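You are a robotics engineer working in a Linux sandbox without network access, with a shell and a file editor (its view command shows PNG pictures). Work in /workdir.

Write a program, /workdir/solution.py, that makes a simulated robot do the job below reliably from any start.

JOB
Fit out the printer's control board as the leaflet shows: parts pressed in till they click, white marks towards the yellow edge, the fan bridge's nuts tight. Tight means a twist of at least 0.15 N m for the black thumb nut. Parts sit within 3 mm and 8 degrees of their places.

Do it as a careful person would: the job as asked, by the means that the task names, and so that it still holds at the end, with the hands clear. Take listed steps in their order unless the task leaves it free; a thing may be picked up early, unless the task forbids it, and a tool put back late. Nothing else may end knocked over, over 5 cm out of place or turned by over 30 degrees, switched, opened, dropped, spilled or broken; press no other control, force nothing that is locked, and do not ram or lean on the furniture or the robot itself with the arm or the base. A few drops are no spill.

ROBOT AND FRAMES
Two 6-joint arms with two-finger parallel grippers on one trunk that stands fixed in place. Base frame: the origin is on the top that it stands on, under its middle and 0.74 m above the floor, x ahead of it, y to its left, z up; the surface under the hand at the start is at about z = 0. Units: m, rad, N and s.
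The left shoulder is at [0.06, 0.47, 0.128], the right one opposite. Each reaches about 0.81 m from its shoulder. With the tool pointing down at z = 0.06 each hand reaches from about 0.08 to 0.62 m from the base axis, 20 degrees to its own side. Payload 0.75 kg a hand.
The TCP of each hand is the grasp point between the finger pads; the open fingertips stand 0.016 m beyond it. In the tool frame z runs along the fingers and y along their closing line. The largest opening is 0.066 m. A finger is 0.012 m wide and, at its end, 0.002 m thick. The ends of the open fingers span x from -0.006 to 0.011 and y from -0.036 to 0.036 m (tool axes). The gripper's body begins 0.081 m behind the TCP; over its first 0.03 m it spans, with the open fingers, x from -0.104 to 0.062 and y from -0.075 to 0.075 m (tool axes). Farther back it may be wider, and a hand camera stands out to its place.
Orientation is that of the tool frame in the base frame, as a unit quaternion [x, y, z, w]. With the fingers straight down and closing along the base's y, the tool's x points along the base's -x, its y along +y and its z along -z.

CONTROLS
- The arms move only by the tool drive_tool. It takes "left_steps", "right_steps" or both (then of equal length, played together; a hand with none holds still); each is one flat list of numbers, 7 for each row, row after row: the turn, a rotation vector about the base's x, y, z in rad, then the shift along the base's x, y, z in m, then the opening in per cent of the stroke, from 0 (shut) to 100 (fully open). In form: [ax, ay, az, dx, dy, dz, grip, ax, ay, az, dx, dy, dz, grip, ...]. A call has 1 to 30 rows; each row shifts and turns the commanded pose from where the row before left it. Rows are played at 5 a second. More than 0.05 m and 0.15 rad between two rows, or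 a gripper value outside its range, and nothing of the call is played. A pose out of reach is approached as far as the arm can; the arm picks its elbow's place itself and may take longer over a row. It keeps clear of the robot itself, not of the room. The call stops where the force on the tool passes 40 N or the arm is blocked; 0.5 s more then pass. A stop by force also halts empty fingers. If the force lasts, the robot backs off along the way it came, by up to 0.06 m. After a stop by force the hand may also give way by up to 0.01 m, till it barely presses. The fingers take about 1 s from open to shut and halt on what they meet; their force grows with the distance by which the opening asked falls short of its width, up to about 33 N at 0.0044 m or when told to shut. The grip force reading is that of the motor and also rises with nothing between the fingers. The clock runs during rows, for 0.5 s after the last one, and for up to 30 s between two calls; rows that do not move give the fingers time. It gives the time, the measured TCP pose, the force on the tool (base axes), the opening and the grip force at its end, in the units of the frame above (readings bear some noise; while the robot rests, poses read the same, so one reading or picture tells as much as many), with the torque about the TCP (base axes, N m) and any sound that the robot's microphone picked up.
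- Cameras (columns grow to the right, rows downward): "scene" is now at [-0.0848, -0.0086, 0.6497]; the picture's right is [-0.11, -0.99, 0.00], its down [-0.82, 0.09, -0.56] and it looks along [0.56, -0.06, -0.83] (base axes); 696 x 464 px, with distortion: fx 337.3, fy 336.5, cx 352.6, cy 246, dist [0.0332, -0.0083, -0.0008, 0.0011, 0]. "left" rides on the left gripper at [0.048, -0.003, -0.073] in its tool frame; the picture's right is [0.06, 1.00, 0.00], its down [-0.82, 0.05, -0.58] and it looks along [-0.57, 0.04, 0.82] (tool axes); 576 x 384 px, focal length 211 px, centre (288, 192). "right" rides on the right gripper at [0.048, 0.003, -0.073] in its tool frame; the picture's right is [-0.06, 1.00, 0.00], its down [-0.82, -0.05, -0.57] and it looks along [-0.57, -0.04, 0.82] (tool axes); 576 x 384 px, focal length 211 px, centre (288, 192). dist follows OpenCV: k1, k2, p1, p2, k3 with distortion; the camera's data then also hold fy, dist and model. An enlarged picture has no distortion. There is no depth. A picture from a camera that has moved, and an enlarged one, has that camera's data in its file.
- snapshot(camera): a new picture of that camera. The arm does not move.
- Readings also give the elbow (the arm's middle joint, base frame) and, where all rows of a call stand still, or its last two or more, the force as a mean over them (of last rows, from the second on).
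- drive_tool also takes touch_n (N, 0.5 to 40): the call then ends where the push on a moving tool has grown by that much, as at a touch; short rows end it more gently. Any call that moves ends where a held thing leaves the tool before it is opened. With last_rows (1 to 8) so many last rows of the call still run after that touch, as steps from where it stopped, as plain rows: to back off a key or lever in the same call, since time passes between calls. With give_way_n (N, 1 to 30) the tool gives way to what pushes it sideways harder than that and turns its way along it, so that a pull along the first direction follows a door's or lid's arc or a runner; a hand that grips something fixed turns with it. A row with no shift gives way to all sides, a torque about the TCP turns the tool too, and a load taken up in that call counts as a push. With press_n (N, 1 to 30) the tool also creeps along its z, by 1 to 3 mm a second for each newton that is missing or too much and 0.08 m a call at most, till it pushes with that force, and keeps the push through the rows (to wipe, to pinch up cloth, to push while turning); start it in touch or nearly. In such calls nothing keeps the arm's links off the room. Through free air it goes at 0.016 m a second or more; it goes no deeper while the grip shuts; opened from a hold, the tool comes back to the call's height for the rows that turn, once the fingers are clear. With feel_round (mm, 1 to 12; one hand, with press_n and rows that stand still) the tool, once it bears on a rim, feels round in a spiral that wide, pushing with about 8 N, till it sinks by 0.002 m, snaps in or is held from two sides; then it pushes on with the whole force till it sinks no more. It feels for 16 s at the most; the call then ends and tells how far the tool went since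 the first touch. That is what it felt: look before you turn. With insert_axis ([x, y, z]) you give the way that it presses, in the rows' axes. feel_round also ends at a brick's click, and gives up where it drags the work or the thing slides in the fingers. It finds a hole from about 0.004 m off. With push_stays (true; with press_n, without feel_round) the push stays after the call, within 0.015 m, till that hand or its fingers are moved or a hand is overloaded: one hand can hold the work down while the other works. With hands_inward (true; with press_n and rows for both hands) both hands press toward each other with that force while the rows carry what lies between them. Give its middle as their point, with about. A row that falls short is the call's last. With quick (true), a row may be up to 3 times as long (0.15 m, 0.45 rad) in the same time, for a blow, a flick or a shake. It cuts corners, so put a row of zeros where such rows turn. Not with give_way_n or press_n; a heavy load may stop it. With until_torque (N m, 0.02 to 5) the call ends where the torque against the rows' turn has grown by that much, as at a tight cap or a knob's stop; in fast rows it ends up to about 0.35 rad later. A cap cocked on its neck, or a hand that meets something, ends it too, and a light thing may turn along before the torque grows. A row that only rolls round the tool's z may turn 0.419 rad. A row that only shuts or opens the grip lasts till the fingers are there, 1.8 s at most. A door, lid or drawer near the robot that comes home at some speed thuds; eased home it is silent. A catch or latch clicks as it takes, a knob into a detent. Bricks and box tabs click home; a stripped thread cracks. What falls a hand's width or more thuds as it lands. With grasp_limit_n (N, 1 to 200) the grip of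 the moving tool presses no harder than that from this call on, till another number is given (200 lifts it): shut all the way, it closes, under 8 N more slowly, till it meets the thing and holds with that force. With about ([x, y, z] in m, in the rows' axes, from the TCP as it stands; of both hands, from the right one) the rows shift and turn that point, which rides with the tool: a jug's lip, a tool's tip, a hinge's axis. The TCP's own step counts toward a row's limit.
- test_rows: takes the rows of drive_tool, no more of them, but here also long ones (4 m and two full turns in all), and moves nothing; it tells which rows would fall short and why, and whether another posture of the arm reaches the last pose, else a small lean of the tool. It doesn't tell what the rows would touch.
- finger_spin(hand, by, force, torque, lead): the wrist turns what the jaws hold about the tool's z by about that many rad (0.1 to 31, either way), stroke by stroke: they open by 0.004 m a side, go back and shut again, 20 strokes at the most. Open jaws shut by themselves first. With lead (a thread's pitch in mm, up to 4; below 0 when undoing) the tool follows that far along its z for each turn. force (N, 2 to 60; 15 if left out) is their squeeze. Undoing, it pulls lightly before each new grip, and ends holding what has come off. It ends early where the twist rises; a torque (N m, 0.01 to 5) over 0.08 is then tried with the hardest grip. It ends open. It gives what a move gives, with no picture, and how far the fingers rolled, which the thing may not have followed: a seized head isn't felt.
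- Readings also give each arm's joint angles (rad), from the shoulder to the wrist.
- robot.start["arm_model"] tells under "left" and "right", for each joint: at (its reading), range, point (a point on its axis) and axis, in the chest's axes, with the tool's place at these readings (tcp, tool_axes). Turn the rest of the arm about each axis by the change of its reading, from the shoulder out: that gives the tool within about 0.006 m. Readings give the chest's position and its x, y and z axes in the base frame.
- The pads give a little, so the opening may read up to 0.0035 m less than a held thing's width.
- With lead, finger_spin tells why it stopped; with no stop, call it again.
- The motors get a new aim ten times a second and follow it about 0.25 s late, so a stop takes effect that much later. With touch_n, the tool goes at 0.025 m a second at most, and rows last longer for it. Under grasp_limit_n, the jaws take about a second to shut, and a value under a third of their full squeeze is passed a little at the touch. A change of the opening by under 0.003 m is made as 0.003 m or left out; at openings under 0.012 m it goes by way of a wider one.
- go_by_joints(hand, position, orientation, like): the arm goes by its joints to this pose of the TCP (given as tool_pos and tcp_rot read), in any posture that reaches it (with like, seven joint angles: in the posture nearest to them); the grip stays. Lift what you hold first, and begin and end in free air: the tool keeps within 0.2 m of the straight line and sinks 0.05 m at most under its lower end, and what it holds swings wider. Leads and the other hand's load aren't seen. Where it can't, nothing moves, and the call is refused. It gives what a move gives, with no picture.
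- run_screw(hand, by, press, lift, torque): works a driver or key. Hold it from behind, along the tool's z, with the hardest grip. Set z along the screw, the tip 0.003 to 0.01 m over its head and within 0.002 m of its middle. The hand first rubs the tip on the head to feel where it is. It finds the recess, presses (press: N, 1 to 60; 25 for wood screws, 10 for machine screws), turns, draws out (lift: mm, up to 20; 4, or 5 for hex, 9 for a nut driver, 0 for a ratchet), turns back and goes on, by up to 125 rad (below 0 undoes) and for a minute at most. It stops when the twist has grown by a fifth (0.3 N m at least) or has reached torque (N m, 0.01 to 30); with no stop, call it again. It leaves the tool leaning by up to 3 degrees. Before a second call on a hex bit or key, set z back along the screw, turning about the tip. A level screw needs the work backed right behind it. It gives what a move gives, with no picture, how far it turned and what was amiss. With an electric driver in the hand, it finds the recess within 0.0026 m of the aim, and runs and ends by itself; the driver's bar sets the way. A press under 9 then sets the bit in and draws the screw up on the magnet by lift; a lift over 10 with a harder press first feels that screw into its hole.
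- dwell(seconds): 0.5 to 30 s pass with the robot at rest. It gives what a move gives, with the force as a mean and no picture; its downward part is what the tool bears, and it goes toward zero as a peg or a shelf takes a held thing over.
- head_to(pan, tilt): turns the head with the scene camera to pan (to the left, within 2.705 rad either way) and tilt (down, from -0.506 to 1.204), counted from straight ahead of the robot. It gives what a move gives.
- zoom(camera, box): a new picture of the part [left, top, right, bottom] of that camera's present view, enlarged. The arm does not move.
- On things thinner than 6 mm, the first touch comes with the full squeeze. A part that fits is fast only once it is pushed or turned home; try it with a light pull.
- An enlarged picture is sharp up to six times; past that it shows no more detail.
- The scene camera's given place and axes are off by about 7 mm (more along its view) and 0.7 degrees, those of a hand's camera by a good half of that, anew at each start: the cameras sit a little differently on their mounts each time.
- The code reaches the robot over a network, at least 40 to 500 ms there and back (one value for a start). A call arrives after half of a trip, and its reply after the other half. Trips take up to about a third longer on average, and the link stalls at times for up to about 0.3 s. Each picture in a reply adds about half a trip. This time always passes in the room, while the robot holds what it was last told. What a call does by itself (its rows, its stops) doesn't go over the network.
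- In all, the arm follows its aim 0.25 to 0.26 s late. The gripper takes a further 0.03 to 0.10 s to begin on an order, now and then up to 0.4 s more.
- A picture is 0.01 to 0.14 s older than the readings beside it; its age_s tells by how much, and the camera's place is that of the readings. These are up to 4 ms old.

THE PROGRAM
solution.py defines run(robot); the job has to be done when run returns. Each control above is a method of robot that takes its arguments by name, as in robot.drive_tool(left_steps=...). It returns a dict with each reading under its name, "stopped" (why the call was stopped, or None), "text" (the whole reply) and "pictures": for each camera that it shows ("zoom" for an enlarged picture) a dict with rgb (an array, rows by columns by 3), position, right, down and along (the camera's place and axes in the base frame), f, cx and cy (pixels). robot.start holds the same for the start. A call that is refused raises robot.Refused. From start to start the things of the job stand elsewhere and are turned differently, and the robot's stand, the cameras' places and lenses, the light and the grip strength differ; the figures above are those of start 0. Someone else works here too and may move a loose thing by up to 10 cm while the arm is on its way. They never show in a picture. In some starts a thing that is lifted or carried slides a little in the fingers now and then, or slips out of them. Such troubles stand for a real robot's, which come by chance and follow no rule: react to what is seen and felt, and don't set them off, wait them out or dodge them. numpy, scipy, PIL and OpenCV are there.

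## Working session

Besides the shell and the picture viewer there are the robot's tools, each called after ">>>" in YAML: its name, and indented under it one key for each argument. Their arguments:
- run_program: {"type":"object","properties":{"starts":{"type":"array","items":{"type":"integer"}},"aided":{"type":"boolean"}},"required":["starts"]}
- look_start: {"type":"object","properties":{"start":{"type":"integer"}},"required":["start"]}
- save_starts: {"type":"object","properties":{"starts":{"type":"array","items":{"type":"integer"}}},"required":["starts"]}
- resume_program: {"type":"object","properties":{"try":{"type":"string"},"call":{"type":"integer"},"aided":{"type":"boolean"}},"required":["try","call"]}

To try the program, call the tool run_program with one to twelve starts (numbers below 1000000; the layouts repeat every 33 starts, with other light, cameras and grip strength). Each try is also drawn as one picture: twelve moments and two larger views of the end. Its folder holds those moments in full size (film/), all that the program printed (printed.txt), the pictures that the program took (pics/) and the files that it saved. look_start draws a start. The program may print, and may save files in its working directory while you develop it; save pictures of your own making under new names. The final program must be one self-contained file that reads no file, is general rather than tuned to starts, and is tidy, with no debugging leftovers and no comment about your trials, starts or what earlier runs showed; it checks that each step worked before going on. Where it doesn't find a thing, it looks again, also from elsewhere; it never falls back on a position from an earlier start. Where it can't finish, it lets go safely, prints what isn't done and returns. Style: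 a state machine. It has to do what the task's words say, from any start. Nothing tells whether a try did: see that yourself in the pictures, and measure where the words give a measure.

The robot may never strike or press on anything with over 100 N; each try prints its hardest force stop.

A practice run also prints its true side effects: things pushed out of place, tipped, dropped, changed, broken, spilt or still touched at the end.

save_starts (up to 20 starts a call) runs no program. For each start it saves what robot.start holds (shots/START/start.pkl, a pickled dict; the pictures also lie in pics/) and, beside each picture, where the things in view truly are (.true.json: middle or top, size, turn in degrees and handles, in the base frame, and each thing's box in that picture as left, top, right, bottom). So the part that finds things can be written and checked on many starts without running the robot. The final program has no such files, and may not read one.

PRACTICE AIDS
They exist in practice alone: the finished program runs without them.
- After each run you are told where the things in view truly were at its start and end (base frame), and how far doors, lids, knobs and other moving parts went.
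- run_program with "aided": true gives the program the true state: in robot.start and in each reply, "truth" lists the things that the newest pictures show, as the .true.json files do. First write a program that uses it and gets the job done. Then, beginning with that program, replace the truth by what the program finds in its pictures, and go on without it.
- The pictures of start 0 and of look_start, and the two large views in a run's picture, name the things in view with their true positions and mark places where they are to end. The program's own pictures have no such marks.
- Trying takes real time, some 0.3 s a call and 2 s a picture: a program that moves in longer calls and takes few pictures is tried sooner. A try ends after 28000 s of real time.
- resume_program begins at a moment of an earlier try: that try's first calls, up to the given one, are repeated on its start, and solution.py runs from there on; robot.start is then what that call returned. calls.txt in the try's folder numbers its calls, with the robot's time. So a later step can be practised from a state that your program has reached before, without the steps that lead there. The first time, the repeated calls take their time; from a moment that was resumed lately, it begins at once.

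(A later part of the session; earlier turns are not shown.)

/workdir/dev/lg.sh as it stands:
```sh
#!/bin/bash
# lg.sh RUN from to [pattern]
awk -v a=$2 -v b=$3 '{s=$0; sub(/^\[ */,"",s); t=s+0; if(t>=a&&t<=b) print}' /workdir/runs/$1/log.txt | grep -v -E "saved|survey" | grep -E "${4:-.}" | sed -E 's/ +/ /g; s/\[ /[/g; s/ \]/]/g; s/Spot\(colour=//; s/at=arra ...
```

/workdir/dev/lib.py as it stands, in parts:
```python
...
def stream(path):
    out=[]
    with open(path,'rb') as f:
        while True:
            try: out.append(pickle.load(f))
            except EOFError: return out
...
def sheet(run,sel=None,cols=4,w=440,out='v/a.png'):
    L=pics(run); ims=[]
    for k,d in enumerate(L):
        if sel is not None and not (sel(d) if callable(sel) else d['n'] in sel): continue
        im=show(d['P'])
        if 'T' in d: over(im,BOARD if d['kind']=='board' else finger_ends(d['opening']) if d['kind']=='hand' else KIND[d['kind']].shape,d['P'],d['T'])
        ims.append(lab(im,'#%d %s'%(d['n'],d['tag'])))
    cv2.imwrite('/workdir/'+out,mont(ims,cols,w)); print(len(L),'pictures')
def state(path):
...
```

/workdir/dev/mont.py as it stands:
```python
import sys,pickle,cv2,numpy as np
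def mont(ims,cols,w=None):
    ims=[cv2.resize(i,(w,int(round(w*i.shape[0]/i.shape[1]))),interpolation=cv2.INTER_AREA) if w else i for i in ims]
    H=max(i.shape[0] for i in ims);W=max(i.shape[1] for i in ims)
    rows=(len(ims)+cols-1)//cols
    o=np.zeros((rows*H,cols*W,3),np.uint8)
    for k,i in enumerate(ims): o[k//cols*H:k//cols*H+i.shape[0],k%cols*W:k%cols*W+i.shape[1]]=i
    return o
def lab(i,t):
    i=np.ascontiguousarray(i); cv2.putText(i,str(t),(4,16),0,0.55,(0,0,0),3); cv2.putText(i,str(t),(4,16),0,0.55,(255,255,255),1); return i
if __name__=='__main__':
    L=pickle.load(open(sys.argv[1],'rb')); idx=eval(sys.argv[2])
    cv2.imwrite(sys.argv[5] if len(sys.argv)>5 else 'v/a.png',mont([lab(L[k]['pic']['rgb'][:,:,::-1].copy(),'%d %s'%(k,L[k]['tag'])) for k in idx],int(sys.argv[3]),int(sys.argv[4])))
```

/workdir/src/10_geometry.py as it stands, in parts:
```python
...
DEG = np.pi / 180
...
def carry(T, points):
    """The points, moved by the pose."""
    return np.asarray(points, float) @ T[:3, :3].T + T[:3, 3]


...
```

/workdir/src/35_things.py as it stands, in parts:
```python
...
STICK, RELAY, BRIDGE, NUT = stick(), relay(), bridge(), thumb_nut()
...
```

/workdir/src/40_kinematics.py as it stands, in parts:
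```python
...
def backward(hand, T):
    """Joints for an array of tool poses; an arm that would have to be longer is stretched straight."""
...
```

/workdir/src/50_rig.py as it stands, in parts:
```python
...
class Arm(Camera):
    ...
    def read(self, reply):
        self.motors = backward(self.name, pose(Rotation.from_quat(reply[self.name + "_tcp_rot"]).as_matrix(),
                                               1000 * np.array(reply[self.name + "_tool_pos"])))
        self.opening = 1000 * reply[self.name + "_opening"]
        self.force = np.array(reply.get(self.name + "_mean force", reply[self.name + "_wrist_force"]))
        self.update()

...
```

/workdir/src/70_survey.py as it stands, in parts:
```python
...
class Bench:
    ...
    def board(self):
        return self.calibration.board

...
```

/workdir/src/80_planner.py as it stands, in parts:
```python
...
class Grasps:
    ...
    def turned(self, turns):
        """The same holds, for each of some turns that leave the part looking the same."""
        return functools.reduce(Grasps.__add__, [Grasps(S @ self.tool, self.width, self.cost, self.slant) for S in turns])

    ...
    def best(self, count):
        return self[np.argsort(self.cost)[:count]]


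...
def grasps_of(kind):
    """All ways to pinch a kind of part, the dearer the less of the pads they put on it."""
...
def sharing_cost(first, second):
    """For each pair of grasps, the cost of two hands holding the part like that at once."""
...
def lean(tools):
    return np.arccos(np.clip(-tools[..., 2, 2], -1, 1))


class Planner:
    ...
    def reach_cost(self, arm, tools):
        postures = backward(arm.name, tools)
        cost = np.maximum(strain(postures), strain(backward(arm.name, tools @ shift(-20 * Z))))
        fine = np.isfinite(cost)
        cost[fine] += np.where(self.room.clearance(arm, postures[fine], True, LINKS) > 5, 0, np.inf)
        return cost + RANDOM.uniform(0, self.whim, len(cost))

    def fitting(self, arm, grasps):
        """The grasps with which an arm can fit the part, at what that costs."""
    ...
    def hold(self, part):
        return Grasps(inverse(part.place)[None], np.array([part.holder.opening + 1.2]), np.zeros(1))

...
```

```bash
cd /workdir; cat > dev/cl.py <<'EOF'
exec(open('/workdir/dev/lib.py').read())
run,a,b,h=sys.argv[1],int(sys.argv[2]),int(sys.argv[3]),sys.argv[4]
for c in stream('/workdir/runs/%s/calls.pkl'%run):
    if a<=c['n']<=b:
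        A=c['arms'][h]; k={k:(v if np.isscalar(v) else len(v)//7 if 'steps' in k else v) for k,v in c['args'].items()}
        print(c['n'],'%.0f'%c['clock'],c['control'][:6],*['%s=%s'%(x[:5],y) for x,y in k.items() if x!='hand'],'|',A['tool'][:3,3].round(1),'z',A['tool'][:3,2].round(3),'q6 %.2f'%A['joints'][5],'F',A['force'].round(0),'T %.2f'%A['torque'][2],'o %.1f'%A['opening'],(c['stopped'] or '')[:30])
EOF
python3 dev/cl.py 028_start1 108 116 right; python3 dev/cl.py 028_start1 140 148 right; grep -A22 -m1 "clock: 354.9" runs/028_start1/log.txt | cut -c1-200;  W=230 dev/lg.sh 028_start2 130 600 | grep -v -E "settled|locate|examine|look around" | head -70; ls runs/028_start1 runs/028_start1/film
```

```text
108 171 drive_ right=2 | [375.4  45.6 134. ] z [ 0.09  0.24 -0.97] q6 -0.28 F [-5. -8. -2.] T 0.02 o 22.3 
109 172 drive_ right=2 | [376.2  46.2 132.9] z [ 0.09  0.24 -0.97] q6 -0.28 F [-3. -4. -0.] T -0.01 o 22.3 
110 173 drive_ right=3 | [376.8  46.3 128.7] z [ 0.09  0.24 -0.97] q6 -0.28 F [-2. -2.  2.] T 0.06 o 22.3 
111 174 drive_ right=3 | [376.9  46.3 128.7] z [ 0.1   0.24 -0.97] q6 -0.28 F [ 4.  7. 10.] T -0.01 o 22.3 
113 245 finger by=6 force=20 torqu=0.3 lead=1 | [381.   43.  141.1] z [ 0.09  0.21 -0.97] q6 0.11 F [-3. -4. -1.] T -0.02 o 0.0 the grip shut on nothing
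114 248 finger by=25 force=20 torqu=0.3 lead=1 | [381.1  43.  141. ] z [ 0.09  0.21 -0.97] q6 0.11 F [-3. -4. -1.] T -0.02 o 0.0 the jaws are shut, and hold no
115 250 finger by=31 force=20 torqu=0.3 lead=1 | [381.1  43.  140.8] z [ 0.09  0.21 -0.97] q6 0.11 F [-2. -3. -0.] T -0.05 o 0.0 the jaws are shut, and hold no
116 251 drive_ right=6 | [382.1  43.7 155.6] z [ 0.09  0.2  -0.98] q6 0.12 F [-2. -2.  0.] T 0.00 o 0.0 
140 287 drive_ right=2 | [ 383.2 -146.9  131. ] z [ 0.    0.01 -1.  ] q6 1.40 F [-4. -4. -1.] T 0.00 o 22.7 
141 288 drive_ right=2 | [ 382.9 -146.   130.1] z [-0.  0. -1.] q6 1.41 F [-4. -4. -1.] T 0.02 o 22.7 
142 290 drive_ right=3 | [ 383.  -145.5  127.7] z [ 0.  0. -1.] q6 1.41 F [-0. -0.  5.] T 0.02 o 22.7 
143 291 drive_ right=3 | [ 382.9 -145.6  127.6] z [ 0.01  0.01 -1.  ] q6 1.42 F [ 2.  2. 12.] T -0.01 o 22.7 
145 355 finger by=6 force=20 torqu=0.3 lead=1 | [ 379.9 -144.   135.4] z [-0.01 -0.02 -1.  ] q6 1.13 F [-0. -1.  0.] T -0.01 o 65.9 
146 391 finger by=25 force=20 torqu=0.3 lead=1 | [ 374.5 -137.1  137.6] z [ 0.   -0.01 -1.  ] q6 -0.26 F [-1.  1.  2.] T 0.04 o 0.0 the grip shut on nothing
147 393 finger by=31 force=20 torqu=0.3 lead=1 | [ 374.5 -137.2  137.6] z [ 0.   -0.01 -1.  ] q6 -0.26 F [-0.  1.  2.] T -0.01 o 0.0 the jaws are shut, and hold no
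148 395 drive_ right=6 | [ 376.5 -140.3  153. ] z [-0.01 -0.03 -1.  ] q6 -0.26 F [ 1.  1. -3.] T -0.02 o 0.0 
[ 355 #145] clock: 354.9
left_tool_pos: [0.3075, 0.5581, 0.2544]
left_tcp_rot: [0.001, 1.0, 0.006, 0.001]
left_wrist_force: [0.1, 0.3, 0.0]
left_mean force: [0.01, 0.03, 0.14]
left_torque: [-0.01, -0.02, -0.01]
left_opening: 0.0659
left_finger_force: 0.0
left_joint angles: [-0.333, -0.318, 0.0, 1.813, -0.012, 1.641, -0.337]
left_elbow: [0.0251, 0.458, 0.432]
right_tool_pos: [0.384, -0.1439, 0.1308]
right_tcp_rot: [0.141, 0.99, -0.008, 0.009]
right_wrist_force: [-0.2, -0.4, 1.1]
right_mean force: [-0.4, -0.61, 0.3]
right_torque: [-0.04, 0.11, -0.01]
right_opening: 0.0659
right_finger_force: 0.2
right_joint angles: [0.799, 0.374, 0.0, 1.381, -0.024, 1.388, 1.086]
right_elbow: [0.1749, -0.3521, 0.3861]
chest position: [0.0001, 0.0001, 0.128]
chest axes: [[1.0, 0.0, 0.0], [0.0, 1.0, 0.0], [0.0, 0.0, 1.0]]
head pan, tilt: [-0.093, 1.056]
fingers rolled: 6.004
[153 #90] reply drive_tool None right hand out of reach, approached as far as the arm can: row 23 (row 23: the arm is stretched; short by 0.005 m and 0.017 rad)
[156 #95] STATE pick thumb nut cpu 11
[156 #95] first grasp right z [1. -0.05 0.] y [0. 0. 1.] tip [-5.02 0.26 7.] w 14.0 c 3.61 lean 48 slant 14
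[169 #99] watch right thumb nut OK e 0.53 c 0.93 seen 179 sure 40 turned 3.1 side 0.0 depth -0.3 (raw -0.0 0.4deg) sd 1.0
[169 #99] afloat -2.2 -> -1.3
[175 #104] grip right 0.0 -> 12.4
[177 #105] STATE inspect thumb nut cpu 12
[177 #106] watch right thumb nut OK e 0.43 c 0.96 seen 97 sure 79 turned 4.5 side 1.0 depth 0.1 (raw -0.0 0.7deg) sd 0.9
[177 #106] next grasp z [0. 0. -1.] y [0. 1. 0.] tip [-3.2 0. 4.1] w 23.8 c 0.10 | held z [1. -0.07 -0.02] y [0.03 0.07 1.] tip [-5.37 1.14 6.07] w 13.6 c 0.00
[177 #106] STATE hand_over thumb nut cpu 12
[177 #106] meeting [144.33 74.85 136.14] [1.29 0.38 1.48 0.49 0.83 0.26]
[193 #111] watch right thumb nut OK e 0.42 c 0.93 seen 97 sure 96 turned 0.4 side 0.1 depth -0.0 (raw -0.0 0.4deg) sd 0.9
[193 #111] hands e 0.70 seen 105 [0.22 0.18 -0.18] [0.35 -0.2 0.04] sd [9.14 3.79 2.11]
[193 #112] watch left thumb nut OK e 0.41 c 0.92 seen 151 sure 124 turned 0.8 side 0.3 depth -0.4 (raw -1.0 0.5deg) sd 0.7
[201 #118] grip left 0.0 -> 22.8
[202 #119] grip right 22.6 -> 22.4
[204 #120] STATE inspect thumb nut cpu 13
[204 #121] watch left thumb nut OK e 0.58 c 0.96 seen 169 sure 198 turned 8.9 side 0.9 depth 0.1 (raw -0.2 1.5deg) sd 0.9
[204 #121] next grasp None | held z [-0.15 0.03 -0.99] y [0.02 1. 0.03] tip [-3.89 -0.07 4.39] w 24.0 c 0.00
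[204 #121] STATE start_nut thumb nut cpu 13
[222 #126] watch left thumb nut OK e 0.60 c 0.97 seen 180 sure 198 turned 0.4 side 0.1 depth -0.0 (raw -0.0 0.3deg) sd 0.9
[222 #126] sight e 0.80 seen 143 board off [0.06 0.05 0.11] [-0.36 0.07 0.29] => turn [0.25 -0.17 -0.05] end [1.05 -0.31 11.15]
[231 #134] push 4 F [-1.03 0.23 5.02] turn [-0.28 -0.25 -0.25] end [0.69 -0.35 7.54] open 22.4
[231 #135] watch left thumb nut OK e 0.63 c 0.97 seen 179 sure 198 turned 0.3 side 0.2 depth 0.0 (raw +0.1 0.2deg) sd 0.8
[231 #135] sight e 0.75 seen 141 board off [0.1 0.09 -0.05] [-0.48 0.32 0.27] => turn [-0.33 -0.58 -0.04] end [0.82 -0.72 7.6]
[231 #135] STATE tighten thumb nut cpu 14
[277 #136] reply finger_spin the grip shut on nothing fingers rolled: 4.852 | strokes: 4 | stopped: the grip shut on nothing
[277 #136] clock: 277.2
[279 #137] reply finger_spin the jaws are shut, and hold nothing fingers rolled: 0.0 | strokes: 0 | stopped: the jaws are shut, and hold nothing
[279 #137] clock: 279.3
[281 #138] reply finger_spin the jaws are shut, and hold nothing fingers rolled: 0.0 | strokes: 0 | stopped: the jaws are shut, and hold nothing
[281 #138] clock: 281.4
[283 #140] watch left thumb nut BAD e 0.35 c 0.96 seen 153 sure 198 turned 0.9 side 2.2 depth -0.5 (raw -0.5 0.9deg) sd 0.6
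[285 #141] TROUBLE the thumb nut is not at its place
[285 #141] STATE recover thumb nut cpu 14
[287 #143] STATE find thumb nut cpu 14
[445 #240] STATE pick thumb nut cpu 33
[445 #240] first grasp right z [-0. 0. -1.] y [-0.59 -0.81 0.] tip [-0. -0. 6.6] w 23.8 c 1.13 lean 2 slant -14
[451 #243] watch right thumb nut OK e 0.60 c 0.99 seen 193 sure 89 turned 1.2 side 1.1 depth -0.1 (raw -0.2 0.5deg) sd 1.0
[451 #243] afloat 0.6 -> 0.3
[455 #246] grip right 0.0 -> 23.2
[457 #247] STATE inspect thumb nut cpu 33
[457 #248] watch right thumb nut OK e 0.54 c 0.98 seen 182 sure 118 turned 10.9 side 0.3 depth -0.2 (raw +0.0 0.3deg) sd 1.2
[457 #248] next grasp z [-0.7 -0.51 0.5] y [-0.59 0.81 0.] tip [-2.62 -1.9 4.47] w 23.8 c 15.68 | held z [-0.08 -0.17 -0.98] y [-0.6 -0.78 0.18] tip [0.14 -0.59 5.99] w 24.4 c 0.00
[457 #248] STATE hand_over thumb nut cpu 34
[457 #248] meeting [208.84 45.87 147.68] [1.1 0.32 1.6 0.79 0.82 2.5]
[472 #253] watch right thumb nut OK e 0.54 c 0.96 seen 182 sure 168 turned 0.3 side 0.1 depth -0.0 (raw -0.0 0.3deg) sd 1.2
[472 #253] hands e 0.56 seen 170 [-0.45 0.05 -0.41] [-0.03 0.38 -0.13] sd [0.61 0.16 0.27]
[472 #254] watch left thumb nut OK e 0.47 c 0.92 seen 71 sure 168 turned 2.3 side 0.5 depth -0.4 (raw -0.6 1.6deg) sd 0.6
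[479 #260] grip left 0.0 -> 22.8
[480 #261] grip right 33.4 -> 33.2
[483 #262] STATE inspect thumb nut cpu 34
[483 #263] watch left thumb nut OK e 0.60 c 0.96 seen 102 sure 168 turned 2.8 side 0.2 depth -0.0 (raw -0.7 0.3deg) sd 0.8
[483 #263] next grasp z [0.15 0.48 -0.87] y [-0.95 0.31 0.] tip [1.49 4.58 10.76] w 23.8 c 14.02 | held z [-0.67 -0.54 0.51] y [-0.62 0.78 0.02] tip [-2.93 -2.48 4.44] w 24.0 c 0.00
[483 #263] STATE hand_over thumb nut cpu 34
[488 #264] meeting [168.72 10.12 133.71] [-1.06 0.22 1.84 -0.97 0.92 -1.3]
[511 #270] watch left thumb nut OK e 0.55 c 0.96 seen 109 sure 168 turned 0.2 side 0.1 depth 0.0 (raw +0.0 0.3deg) sd 0.8
[511 #270] hands e 0.60 seen 220 [-0.1 -0.1 -0.06] [1.12 -0.38 -0.17] sd [0.43 0.36 0.54]
[511 #271] watch right thumb nut OK e 0.53 c 0.93 seen 201 sure 168 turned 0.5 side 0.2 depth -0.7 (raw -0.7 0.1deg) sd 0.8
[518 #277] grip right 0.0 -> 22.8
[519 #278] grip left 33.0 -> 32.8
[521 #279] STATE inspect thumb nut cpu 35
[521 #280] watch right thumb nut OK e 0.55 c 0.96 seen 201 sure 168 turned 0.6 side 0.1 depth -0.0 (raw -0.6 0.0deg) sd 1.0
[521 #280] next grasp None | held z [0.15 0.47 -0.87] y [-0.95 0.31 0.] tip [1.29 4.2 10.97] w 24.0 c 0.00
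[521 #280] STATE start_nut thumb nut cpu 35
[536 #285] watch right thumb nut OK e 0.58 c 0.98 seen 197 sure 168 turned 0.1 side 0.1 depth -0.0 (raw -0.0 0.2deg) sd 1.0
[536 #285] sight e 0.79 seen 154 board off [0.1 -0.05 -0.02] [-0.01 0.41 -0.69] => turn [0.82 -0.15 -0.11] end [-0.01 -0.32 19.86]
[545 #293] push 4 F [0.08 1.02 27.84] turn [-1.16 -0.06 0.35] end [-0.34 -1.79 5.26] open 22.8
[545 #294] watch right thumb nut BAD e 0.14 c 0.91 seen 195 sure 168 turned 0.6 side 0.5 depth -0.0 (raw -0.0 0.6deg) sd 1.0
[545 #295] watch right thumb nut BAD e 0.18 c 0.92 seen 199 sure 168 turned 9.4 side 4.4 depth -2.1 (raw -2.1 9.4deg) sd 1.0
runs/028_start1:
calls.pkl
calls.txt
film
film.png
log.txt
pics
pics.pkl
printed.txt
solution.py
state_0.pkl
state_1.pkl
state_2.pkl
state_lay_bridge0.pkl
state_start_nut1.pkl
state_start_nut2.pkl
state_tighten1.pkl
state_tighten2.pkl

runs/028_start1/film:
00_0s.png
01_39s.png
02_92s.png
03_167s.png
04_439s.png
05_677s.png
06_992s.png
07_1225s.png
08_1517s.png
09_1970s.png
10_2428s.png
11_2856s.png
```

```bash
cd /workdir; cat > /tmp/t4.py <<'EOF'
exec(open('/workdir/dev/lib.py').read())
j=state('028_start2/state_start_nut1.pkl'); b=j.bench; p=j.planner
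print(b.board[:3,3],p.seat[:3,3],[(k.name,s[:3,3]) for k,s in b.fitted], carry(b.board,p.seat[:3,3]))
for a in b.rig.arms:
    g=p.fitting(a,grasps_of(NUT)).best(5); print(a.name,g.cost,lean(g.tool)/DEG)
    G=grasps_of(NUT); G=G[lean(G.tool)<1*DEG]; r=p.reach_cost(a,b.board@p.seat@G.tool); print(r.min(), backward(a.name,b.board@p.seat@G.tool)[0])
EOF
python3 /tmp/t4.py; W=200 dev/lg.sh 028_start2 80 150 | grep -v -E "settled" | head -40; grep -n -E "finger_spin" runs/028_start1/calls.txt | cut -c1-150; sed -n 142,146p runs/028_start1/calls.txt | cut -c1-150
```

```text
[336.5   -1.6   61.97] [44. 95. 37.] [('fan bridge', array([44.,  0., 33.]))] [380.62  93.36  98.95]
left [0.1 0.1 0.1 0.1 0.1] [0. 0. 0. 0. 0.]
0.0 [-0.88  0.49  1.22 -0.    1.44  2.27]
right [13.08 13.13 13.21 13.26 13.3 ] [30. 30. 30. 30. 30.]
inf [ 1.06  1.08  0.2   0.    1.87 -2.08]
[81 #40] grip right 60.0 -> 60.0
[83 #42] grip right 22.0 -> 22.0
[83 #51] STATE locate_bridge fan bridge cpu 6
[89 #53] bridge 'black', ([446.17, 307.91, 10.]), area=1333.0) e 0.19 c 0.91 [array([446.71, 276.98, 15.31])]
[89 #53] STATE begin_part fan bridge cpu 6
[89 #53] STATE find fan bridge cpu 6
[89 #53] STATE pick fan bridge cpu 6
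[89 #53] first grasp left z [0. -0.26 -0.97] y [1. 0. 0.] tip [0. -3.21 2.39] w 46.0 c 1.49 lean 15 slant 0
[96 #56] watch left fan bridge OK e 0.87 c 0.97 seen 781 sure 0 turned 1.1 side 0.7 depth 0.0 (raw +0.1 0.1deg) sd 0.8
[96 #56] afloat 1.6 -> 1.1
[102 #60] grip left 0.0 -> 45.2
[104 #61] STATE inspect fan bridge cpu 7
[104 #62] watch left fan bridge OK e 0.84 c 0.99 seen 615 sure 0 turned 0.3 side 0.1 depth -0.0 (raw -0.6 0.0deg) sd 0.9
[104 #62] next grasp None | held z [-0. -0.25 -0.97] y [1. 0. -0.] tip [-0.06 -3.42 1.81] w 46.4 c 0.00
[104 #62] STATE lay_bridge fan bridge cpu 7
[113 #66] watch left fan bridge OK e 0.85 c 0.99 seen 614 sure 0 turned 0.0 side 0.1 depth -0.0 (raw -0.6 0.0deg) sd 0.9
[113 #66] sight e 0.83 seen 731 board off [-0.01 -0.03 0.03] [0.04 -0.15 -0.05] => turn [0.56 0.31 -0.16] end [-1.06 1.76 16.52]
[119 #71] push 4 F [2. -3.79 1.26] turn [0.65 -0.09 -0.08] end [-0.92 0.6 4.4] open 45.2
[120 #72] push 4 F [4.59 -6.84 5.47] turn [0.73 -0.17 -0.06] end [-0.88 0.63 1.1] open 45.2
[121 #73] push 4 F [4.18 -6.37 10.4] turn [0.57 -0.33 -0.03] end [-0.83 0.68 1.09] open 45.2
[121 #74] watch left fan bridge OK e 0.83 c 0.99 seen 606 sure 0 turned 0.3 side 0.0 depth -0.0 (raw -0.5 0.2deg) sd 0.8
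[121 #74] sight e 0.77 seen 783 board off [-0.03 0. 0.03] [-0.08 -0.07 -0.25] => turn [0.27 -0.4 -0.01] end [-0.71 0.61 1.3]
[124 #76] grip left 53.4 -> 53.2
[127 #78] STATE check_bridge fan bridge cpu 7
[127 #79] watch left fan bridge OK e 0.84 c 1.00 seen 785 sure 0 turned 0.6 side 1.0 depth 0.6 (raw +0.9 0.0deg) sd 0.8
[127 #79] sits [0.13 0.3 -0.12] [-0.72 1.01 2.31]
[127 #79] STATE begin_part thumb nut cpu 8
[127 #79] STATE find thumb nut cpu 8
[127 #79] examine 'black', ([235.12, 365.49, 10.]), area=808.0)
[132 #82] locate relay e 0.73 c 0.90 seen 197 score 815 [227.52 364.03 14.98] tilt 90
[132 #82] locate thumb nut e 0.27 c 0.94 seen 183 score 356 [224.23 358.68 4.08] tilt 94
[132 #82] examine 'black', ([108.53, 229.41, 10.]), area=543.0)
[136 #85] locate relay e 0.89 c 0.97 seen 154 score 890 [106.61 224.93 6.14] tilt 90
[136 #85] locate thumb nut e 0.37 c 1.00 seen 124 score 349 [109.03 228.84 13.63] tilt 59
[136 #85] examine 'black', ([489. , -161.69, 10.]), area=492.0)
[147 #89] locate relay e 0.23 c 0.83 seen 103 score 344 [494.59 -155.53 -5.97] tilt 64
[147 #89] locate thumb nut e 0.47 c 0.96 seen 183 score 479 [492.4 -155.92 1.94] tilt 43
113:113 245.4 s finger_spin
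114:114 247.5 s finger_spin
115:115 249.6 s finger_spin
145:145 354.9 s finger_spin
146:146 391.2 s finger_spin
147:147 393.3 s finger_spin
142 289.5 s drive_tool
143 290.6 s drive_tool
144 290.7 s zoom
145 354.9 s finger_spin
146 391.2 s finger_spin
```

```bash
cd /workdir; W=210 dev/lg.sh 028_start3 90 330 | grep -v -E "locate|examine|look around|STATE (find|begin|inspect)" | head -70
```

```text
[157 #90] STATE pick stick cpu 14
[157 #90] first grasp right z [0. -0.5 -0.87] y [1. 0. 0.] tip [0. -1.43 19.67] w 17.0 c 0.39 lean 29 slant 0
[170 #94] watch right stick OK e 0.68 c 0.88 seen 82 sure 0 turned 1.2 side 3.9 depth -1.6 (raw +0.4 0.2deg) sd 1.3
[170 #94] afloat -2.6 -> -1.5
[171 #95] settled True [0.13 -0.12 -0.09 -0.76 -0.23 1.09]
[173 #97] settled True [0.34 0.27 0.33 0.64 -0.07 0.05]
[174 #98] grip right 0.0 -> 15.8
[176 #100] watch right stick OK e 0.56 c 0.77 seen 96 sure 0 turned 10.0 side 1.7 depth 1.4 (raw -0.3 0.0deg) sd 1.7
[176 #100] next grasp None | held z [0. -0.34 -0.94] y [1. -0.01 0.] tip [0.26 0.13 18.83] w 17.0 c 0.00
[176 #100] STATE insert stick cpu 14
[183 #101] reply drive_tool None right hand out of reach, approached as far as the arm can: row 28 (row 28: the arm is stretched; short by 0.007 m and 0.07 rad)
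[185 #104] watch right stick OK e 0.49 c 0.91 seen 97 sure 0 turned 0.5 side 0.1 depth 0.3 (raw -0.3 0.5deg) sd 1.5
[185 #104] sight e 0.79 seen 669 board off [0.18 0.16 0.05] [0.88 0.69 0.32] => turn [0.82 -0.38 0.03] end [2.14 1.79 0.69]
[187 #106] settled True [0.02 0.24 -0.05 0.16 0.34 0.31]
[190 #108] push 4 F [3.73 7.28 8.91] turn [-0.36 0.61 0.12] end [-1.31 -0.08 -1.78] open 15.8
[190 #109] watch right stick OK e 0.53 c 0.91 seen 96 sure 0 turned 0.4 side 0.0 depth 0.2 (raw -0.3 0.5deg) sd 1.4
[190 #109] sight e 0.79 seen 672 board off [0.22 0.17 0.03] [1.08 0.44 0.24] => turn [0.06 0.61 0.11] end [-1.08 -0.36 -1.87]
[191 #110] push 9 F [3.51 7.62 12.17] turn [1.15 0.51 0.04] end [-0.47 4.25 -8.7] open 15.8
[194 #113] watch right stick OK e 0.50 c 0.92 seen 96 sure 0 turned 0.2 side 0.2 depth 0.1 (raw -0.2 0.4deg) sd 1.4
[194 #113] sight e 0.75 seen 629 board off [0.16 0.16 -0.01] [0.88 0.29 -0.14] => turn [1.44 0.48 -0.15] end [0.12 5.98 -2.82]
[201 #119] settled False [0.12 -0.08 -0.23 1.22 -0.42 4.12]
[203 #121] push 4 F [-0.37 -0.35 0.57] turn [2.02 -0.1 -0.12] end [-1.11 6.85 -10.87] open 15.8
[203 #122] watch right stick OK e 0.52 c 0.93 seen 87 sure 0 turned 0.0 side 0.1 depth -0.0 (raw -0.1 0.2deg) sd 1.3
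[203 #122] sight e 0.80 seen 538 board off [0.21 0.23 -0.04] [0.9 0.83 0.08] => turn [2.05 -0.01 -0.09] end [-1.16 7.34 -11.04]
[206 #125] watch right stick OK e 0.56 c 0.93 seen 95 sure 0 turned 0.3 side 0.1 depth 0.1 (raw -0.1 0.3deg) sd 1.3
[206 #125] sight e 0.81 seen 634 board off [0.18 0.29 0.04] [1.04 0.57 -0.01] => turn [2.88 0.18 0.19] end [-2.02 8.89 5.05]
[209 #127] settled True [0.05 -0.22 0.04 -0.31 -0.02 -0.08]
[211 #129] push 4 F [1.29 1.67 3.14] turn [1.7 0.18 0.32] end [-0.07 7.23 -11.02] open 15.8
[211 #130] watch right stick OK e 0.61 c 0.95 seen 87 sure 0 turned 0.1 side 0.0 depth 0.0 (raw -0.1 0.2deg) sd 1.3
[211 #130] sight e 0.81 seen 526 board off [0.24 0.27 0.1] [0.81 0.44 0.12] => turn [1.84 0.18 0.26] end [-0.31 7.13 -11.16]
[215 #133] watch right stick OK e 0.55 c 0.92 seen 85 sure 0 turned 0.3 side 0.0 depth 0.1 (raw -0.0 0.4deg) sd 1.2
[215 #133] sight e 0.81 seen 776 board off [0.15 0.22 -0.1] [1.01 0.48 0.15] => turn [1.93 0.04 0.14] end [0.48 6.64 11.27]
[216 #134] settled True [0.03 0.11 0.14 -0.22 0.41 0.85]
[218 #136] push 4 F [0.31 0.64 0.81] turn [1.59 0.06 0.42] end [-0.26 6.11 -10.43] open 15.8
[218 #137] watch right stick OK e 0.57 c 0.93 seen 95 sure 0 turned 0.2 side 0.0 depth 0.0 (raw -0.0 0.3deg) sd 1.2
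[218 #137] sight e 0.79 seen 529 board off [0.26 0.29 0.08] [0.9 0.41 0.1] => turn [1.85 0.07 0.19] end [-0.33 6.1 -10.4]
[222 #140] watch right stick OK e 0.61 c 0.93 seen 93 sure 0 turned 0.2 side 0.0 depth 0.0 (raw -0.0 0.2deg) sd 1.2
[222 #140] sight e 0.79 seen 671 board off [0.2 0.09 0.07] [0.99 0.6 0.2] => turn [1.75 0.19 0.43] end [-0.24 6.13 5.38]
[223 #141] settled True [-0.28 -0.5 0.22 -0.16 0.24 -0.39]
[225 #143] push 4 F [-0.13 -0.27 0.87] turn [2.08 0.4 -0.18] end [-1.93 7.61 -9.51] open 15.8
[225 #144] watch right stick OK e 0.56 c 0.92 seen 95 sure 0 turned 0.1 side 0.0 depth 0.0 (raw +0.0 0.1deg) sd 1.2
[225 #144] sight e 0.79 seen 544 board off [0.16 0.22 -0.08] [0.95 0.59 0.12] => turn [2.14 0.53 -0.05] end [-1.97 7.62 -9.45]
[228 #147] watch right stick OK e 0.59 c 0.92 seen 95 sure 0 turned 0.1 side 0.0 depth 0.0 (raw +0.0 0.1deg) sd 1.1
[228 #147] sight e 0.80 seen 633 board off [0.28 0.23 0.07] [0.84 0.65 0.2] => turn [2.61 0.66 -0.1] end [-2.14 9.41 4.8]
[235 #153] settled False [0.05 0.36 -0.16 1.32 0.24 1.41]
[237 #155] push 4 F [2.04 5.32 10.28] turn [0.12 0.5 0.06] end [1.35 0.04 -2.22] open 15.8
[237 #156] watch right stick OK e 0.63 c 0.92 seen 87 sure 0 turned 0.1 side 0.0 depth 0.0 (raw -0.0 0.1deg) sd 1.1
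[237 #156] sight e 0.75 seen 671 board off [0.24 0.17 -0.05] [0.9 0.56 0.13] => turn [0.13 0.51 0.19] end [1.35 -0.03 -2.15]
[239 #157] push 9 F [1.12 3.16 9.72] turn [2.04 0.46 0.35] end [1.8 6.43 -11.56] open 15.8
[242 #159] TROUBLE the stick does not go in
[242 #159] STATE recover stick cpu 17
[245 #163] watch right stick OK e 0.63 c 0.92 seen 95 sure 0 turned 0.6 side 0.4 depth 0.1 (raw +0.1 0.1deg) sd 2.1
[245 #163] next grasp None | held z [0. -0.37 -0.93] y [1. 0. 0.] tip [0.12 1.51 19.05] w 17.0 c 0.00
[245 #163] STATE insert stick cpu 17
[249 #166] watch right stick OK e 0.55 c 0.93 seen 77 sure 0 turned 0.1 side 0.0 depth 0.0 (raw -0.0 0.1deg) sd 2.0
[249 #166] sight e 0.79 seen 712 board off [0.2 0.16 -0.03] [1.03 0.66 0.11] => turn [0.21 0.26 0.06] end [1.35 1.38 4.9]
[252 #169] settled True [-0.23 0.37 0.1 0.51 0.13 -0.33]
[255 #171] push 4 F [4.26 8.88 10.55] turn [-0.05 0.31 -0.02] end [0.86 0.33 -2.31] open 15.8
[255 #172] watch right stick OK e 0.61 c 0.93 seen 87 sure 0 turned 0.1 side 0.0 depth -0.0 (raw -0.0 0.0deg) sd 1.8
[255 #172] sight e 0.75 seen 643 board off [0.25 0.25 -0.05] [0.69 0.46 0.06] => turn [-0.07 0.41 0.01] end [0.5 0.14 -2.27]
[256 #173] push 9 F [0.83 3.03 9.58] turn [1.75 0.83 0.42] end [0.49 5.84 -11.61] open 15.8
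[259 #176] watch right stick OK e 0.56 c 0.91 seen 93 sure 0 turned 0.1 side 0.1 depth -0.0 (raw -0.0 0.1deg) sd 1.7
[259 #176] sight e 0.80 seen 728 board off [0.17 0.16 0.04] [0.98 0.64 0.18] => turn [1.3 1.21 0.4] end [-0.46 5.04 7.01]
[261 #178] settled True [-0.1 0.06 0.11 0.06 0.07 0.73]
[264 #180] push 4 F [1.35 3.73 8.79] turn [-0.11 0.56 0.14] end [-1.09 -0.21 -2.52] open 15.8
[264 #181] watch right stick OK e 0.60 c 0.93 seen 86 sure 0 turned 0.1 side 0.0 depth -0.0 (raw -0.0 0.1deg) sd 1.6
[264 #181] sight e 0.73 seen 639 board off [0.27 0.24 0.06] [0.78 0.6 0.06] => turn [0.03 0.63 0.06] end [-1.28 -0.25 -2.36]
[265 #182] push 9 F [1.53 4.52 9.56] turn [2.1 0.46 0.41] end [-0.94 5.92 -11.68] open 15.8
[268 #185] watch right stick OK e 0.55 c 0.94 seen 76 sure 0 turned 0.1 side 0.1 depth 0.0 (raw -0.0 0.1deg) sd 1.6
[268 #185] sight e 0.81 seen 655 board off [0.19 0.17 0.04] [0.96 0.61 0.06] => turn [2.13 0.6 0.85] end [-0.38 6.59 7.]
```

```bash
cd /workdir; cat > /tmp/t4.py <<'EOF'
exec(open('/workdir/dev/lib.py').read())
j=state('028_start3/state_insert0.pkl'); b=j.bench; p=j.planner; part=j.part
print(b.board[:3,3], carry(b.board,p.seat[:3,3]))
for a in b.rig.arms:
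    g=p.fitting(a,grasps_of(STICK)).best(5); print(a.name,g.cost,lean(g.tool)/DEG)
h=p.hold(part); print(p.fitting(part.holder,h.turned(STICK.symmetry)).cost, backward('right',b.board@j.seat@h.tool))
goals=p.goals(b.rig.arms[0],False); print(np.sort((sharing_cost(h,goals)+goals.cost).ravel())[:3], goals.cost[[0,-1]])
goals=p.goals(b.rig.arms[0],True); print(np.sort((sharing_cost(h,goals)+goals.cost).ravel())[:3])
sheet('028_start3',lambda d:d['n'] in(94,100,109,122) and d['tag']=='watch',2,700)
EOF
python3 /tmp/t4.py;  W=210 dev/lg.sh 028_start4 90 430 | grep -v -E "locate|examine|look around|settled|STATE (find|begin|inspect|release|check)" | sed -E 's/board off \[[^]]*\] \[[^]]*\]//' | head -75
```

```text
[335.25  -4.27  65.48] [335.55  87.72  74.21]
left [0.   0.   0.   0.   0.03] [0. 0. 0. 0. 0.]
right [2.81 2.92 3.01 3.11 3.13] [30. 30. 30. 30. 30.]
[2.1] [[ 1.06  0.84  0.67  0.15  1.35 -0.5 ]]
[inf inf inf] [0.   0.95]
[3.84 3.88 3.9 ]
111 pictures
[93 #51] bridge 'black', ([421.24, 205.52, 10.]), area=1720.0) e 0.75 c 0.98 [array([411.77, 233.86, 14.01])]
[96 #54] STATE pick wireless module cpu 6
[96 #54] first grasp left z [0. -0.26 -0.97] y [1. 0. 0.] tip [0. -0.25 1.31] w 20.6 c 1.11 lean 14 slant 0
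[104 #57] watch left wireless module OK e 0.76 c 0.92 seen 180 sure 135 turned 1.1 side 0.5 depth -0.5 (raw -0.1 0.2deg) sd 1.0
[104 #57] afloat 0.6 -> 0.4
[110 #62] grip left 0.0 -> 19.2
[112 #64] watch left wireless module OK e 0.75 c 0.93 seen 163 sure 255 turned 0.6 side 0.1 depth -0.0 (raw -0.4 0.0deg) sd 0.9
[112 #64] next grasp None | held z [-0. -0.27 -0.96] y [1. -0.01 0.] tip [-0.07 0.99 0.68] w 20.4 c 0.00
[112 #64] STATE insert wireless module cpu 7
[122 #68] watch left wireless module OK e 0.64 c 0.90 seen 163 sure 255 turned 0.3 side 0.0 depth -0.0 (raw -0.1 0.4deg) sd 0.9
[122 #68] sight e 0.83 seen 572  => turn [0.39 0.25 -0.43] end [-2.33 1.48 4.02]
[133 #76] push 4 F [2.87 -5.71 8.13] turn [0.05 -0.4 -0.43] end [-0.45 -0.36 -0.79] open 19.2
[133 #77] watch left wireless module OK e 0.65 c 0.88 seen 163 sure 255 turned 0.2 side 0.0 depth -0.0 (raw -0.1 0.3deg) sd 0.9
[133 #77] sight e 0.82 seen 533  => turn [-0.08 -0.45 -0.48] end [0.05 0.16 -0.87]
[134 #78] push 9 F [5.85 -10.68 14.36] turn [0.15 -0.84 -0.28] end [-0.07 0.07 -1.08] open 19.2
[137 #81] watch left wireless module OK e 0.60 c 0.82 seen 166 sure 255 turned 0.2 side 0.0 depth 0.0 (raw +0.1 0.2deg) sd 0.9
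[137 #81] sight e 0.84 seen 575  => turn [0.18 -0.61 -0.04] end [0.39 0.89 5.25]
[143 #85] push 4 F [1.07 -3.41 8.35] turn [0.11 -0.05 -0.11] end [-0.32 0.35 -0.45] open 19.2
[143 #86] watch left wireless module OK e 0.61 c 0.90 seen 162 sure 255 turned 0.1 side 0.1 depth -0.0 (raw +0.0 0.3deg) sd 0.9
[143 #86] sight e 0.83 seen 559  => turn [0.09 -0.14 0.1] end [0.01 0.75 -0.6]
[145 #87] push 9 F [4.49 -9.89 15.1] turn [0.58 -0.97 0.12] end [-0.14 0.66 -0.72] open 19.2
[147 #90] watch left wireless module OK e 0.60 c 0.83 seen 169 sure 255 turned 0.1 side 0.1 depth 0.0 (raw +0.1 0.3deg) sd 0.9
[147 #90] sight e 0.84 seen 504  => turn [0.97 -1.04 -0.13] end [0.1 2.06 1.12]
[154 #95] push 4 F [1.83 -3.43 9.7] turn [0.07 -0.2 -0.72] end [-0.34 -0.19 -0.09] open 19.2
[154 #96] watch left wireless module OK e 0.63 c 0.84 seen 168 sure 255 turned 0.1 side 0.0 depth 0.0 (raw +0.1 0.2deg) sd 0.9
[154 #96] sight e 0.84 seen 553  => turn [0.08 -0.18 -0.67] end [0.1 0.18 -0.31]
[156 #97] push 9 F [4.15 -8.51 12.95] turn [0.57 -0.84 -0.67] end [0.07 0.9 -1.51] open 19.2
[157 #98] push 14 F [3.99 -9.62 16.99] turn [0.73 -1.01 -0.65] end [0.04 1.08 -2.21] open 19.2
[158 #99] reply drive_tool None heard: snap
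[158 #99] push 18 F [5.6 -11.97 21.55] turn [1.14 -1.43 -0.68] end [-0.27 1.3 -5.21] open 19.2
[161 #101] grip left 25.4 -> 25.4
[163 #103] watch left wireless module OK e 0.67 c 0.88 seen 168 sure 255 turned 1.3 side 0.5 depth 0.2 (raw +0.2 0.1deg) sd 0.9
[163 #103] sits [-0.08 -1.1 -0.73] [-0.07 1.11 1.38]
[296 #170] STATE pick stick cpu 21
[296 #170] first grasp right z [0. -0.26 -0.97] y [1. 0. 0.] tip [0. -1.35 23.08] w 17.0 c 0.19 lean 15 slant 0
[303 #173] watch right stick OK e 0.75 c 0.75 seen 88 sure 0 turned 4.7 side 2.3 depth -1.0 (raw +0.3 0.5deg) sd 1.2
[303 #173] afloat 2.0 -> 1.0
[309 #177] grip right 0.0 -> 15.9
[311 #179] watch right stick OK e 0.74 c 0.74 seen 93 sure 0 turned 2.2 side 1.1 depth -0.0 (raw +0.5 0.2deg) sd 1.0
[311 #179] next grasp None | held z [0.02 -0.29 -0.96] y [1. 0.01 0.02] tip [-0.02 -0.71 22.72] w 17.1 c 0.00
[311 #179] STATE insert stick cpu 22
[318 #182] watch right stick OK e 0.64 c 0.88 seen 94 sure 0 turned 0.1 side 0.0 depth 0.0 (raw +0.1 0.2deg) sd 1.0
[318 #182] sight e 0.83 seen 732  => turn [-0.06 -0.68 0.06] end [0.98 -2.08 4.19]
[328 #190] push 4 F [1.39 4.26 6.39] turn [0.33 0.28 0.36] end [0.27 0.18 -1.3] open 15.9
[328 #191] watch right stick OK e 0.70 c 0.86 seen 85 sure 0 turned 0.5 side 0.2 depth 0.1 (raw +0.0 0.7deg) sd 1.0
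[328 #191] sight e 0.83 seen 685  => turn [-0.18 0.15 0.47] end [0.38 -0.09 -1.57]
[330 #192] push 9 F [0.54 4.1 9.45] turn [0.55 1.1 0.73] end [-0.05 0.9 -4.19] open 15.9
[331 #193] reply drive_tool None heard: snap
[331 #193] push 14 F [2.39 7.37 15.29] turn [1.21 1.12 0.81] end [-0.06 3.39 -8.13] open 15.9
[333 #195] grip right 22.1 -> 21.8
[335 #197] watch right stick OK e 0.51 c 0.84 seen 88 sure 0 turned 0.6 side 1.3 depth 0.1 (raw +0.2 0.4deg) sd 1.1
[335 #197] sits [1.77 0.88 0.4] [-0.09 1.94 -0.52]
[341 #201] STATE pick blue fuse cpu 23
[341 #201] first grasp right z [0. -1. 0.] y [-1. 0. 0.] tip [0. -1.95 6.15] w 18.5 c 0.11 lean 1 slant 0
[348 #204] watch right blue fuse OK e 0.89 c 0.98 seen 110 sure 0 turned 0.6 side 0.3 depth 0.5 (raw +0.0 0.2deg) sd 1.2
[348 #204] afloat 3.8 -> 1.6
[354 #209] grip right 0.0 -> 17.8
[357 #211] watch right blue fuse OK e 0.79 c 0.98 seen 99 sure 0 turned 2.1 side 0.1 depth -0.1 (raw -0.7 0.4deg) sd 1.0
[357 #211] next grasp z [0. 0. -1.] y [0. -1. 0.] tip [-0. 0. 8.1] w 4.5 c 0.09 | held z [0.03 -1. -0.01] y [-1. -0.03 -0.01] tip [-0.09 -1.78 6.37] w 19.0 c 0.00
[357 #211] STATE hand_over blue fuse cpu 24
[357 #211] meeting [143.52 -112.92 107.1] [1.83 0.08 2.34 -1.4 1.07 -1.24]
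[370 #215] watch right blue fuse OK e 0.69 c 0.97 seen 94 sure 0 turned 0.1 side 0.1 depth -0.0 (raw -0.2 0.4deg) sd 1.0
[370 #215] hands e 0.76 seen 52 [-0.03 0.04 -0.02] [0.99 -0.05 -0.89] sd [0.98 4.53 0.9]
[370 #216] watch left blue fuse OK e 0.75 c 0.99 seen 46 sure 0 turned 0.5 side 0.8 depth -0.2 (raw -0.5 0.2deg) sd 0.7
[377 #221] grip left 0.0 -> 3.9
[378 #222] grip right 28.0 -> 27.8
[380 #224] watch left blue fuse OK e 0.72 c 0.47 seen 42 sure 0 turned 1.3 side 0.6 depth -0.1 (raw -0.1 0.1deg) sd 0.9
[380 #224] next grasp None | held z [-0. -0.02 -1.] y [-0.01 -1. 0.02] tip [-0.14 0.27 8.52] w 5.0 c 0.00
[380 #224] STATE insert blue fuse cpu 24
[397 #229] watch left blue fuse OK e 0.53 c 0.97 seen 42 sure 0 turned 0.2 side 0.1 depth -0.0 (raw +0.0 0.4deg) sd 0.9
[397 #229] sight e 0.86 seen 520  => turn [0.71 0. -0.09] end [0.32 1.56 0.04]
[404 #234] push 4 F [2.93 -4.59 7.02] turn [0.01 -0.1 -0.2] end [-0.23 0.34 -2.87] open 3.9
[404 #235] watch left blue fuse OK e 0.47 c 0.98 seen 42 sure 0 turned 0.1 side 0.0 depth -0.0 (raw -0.0 0.2deg) sd 0.9
[404 #235] sight e 0.85 seen 506  => turn [0.06 -0.17 -0.15] end [0.02 0.76 -2.47]
[406 #236] push 9 F [4.2 -7.26 13.13] turn [-0.06 -0.05 0.19] end [-0.64 0.76 -4.77] open 3.8
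```

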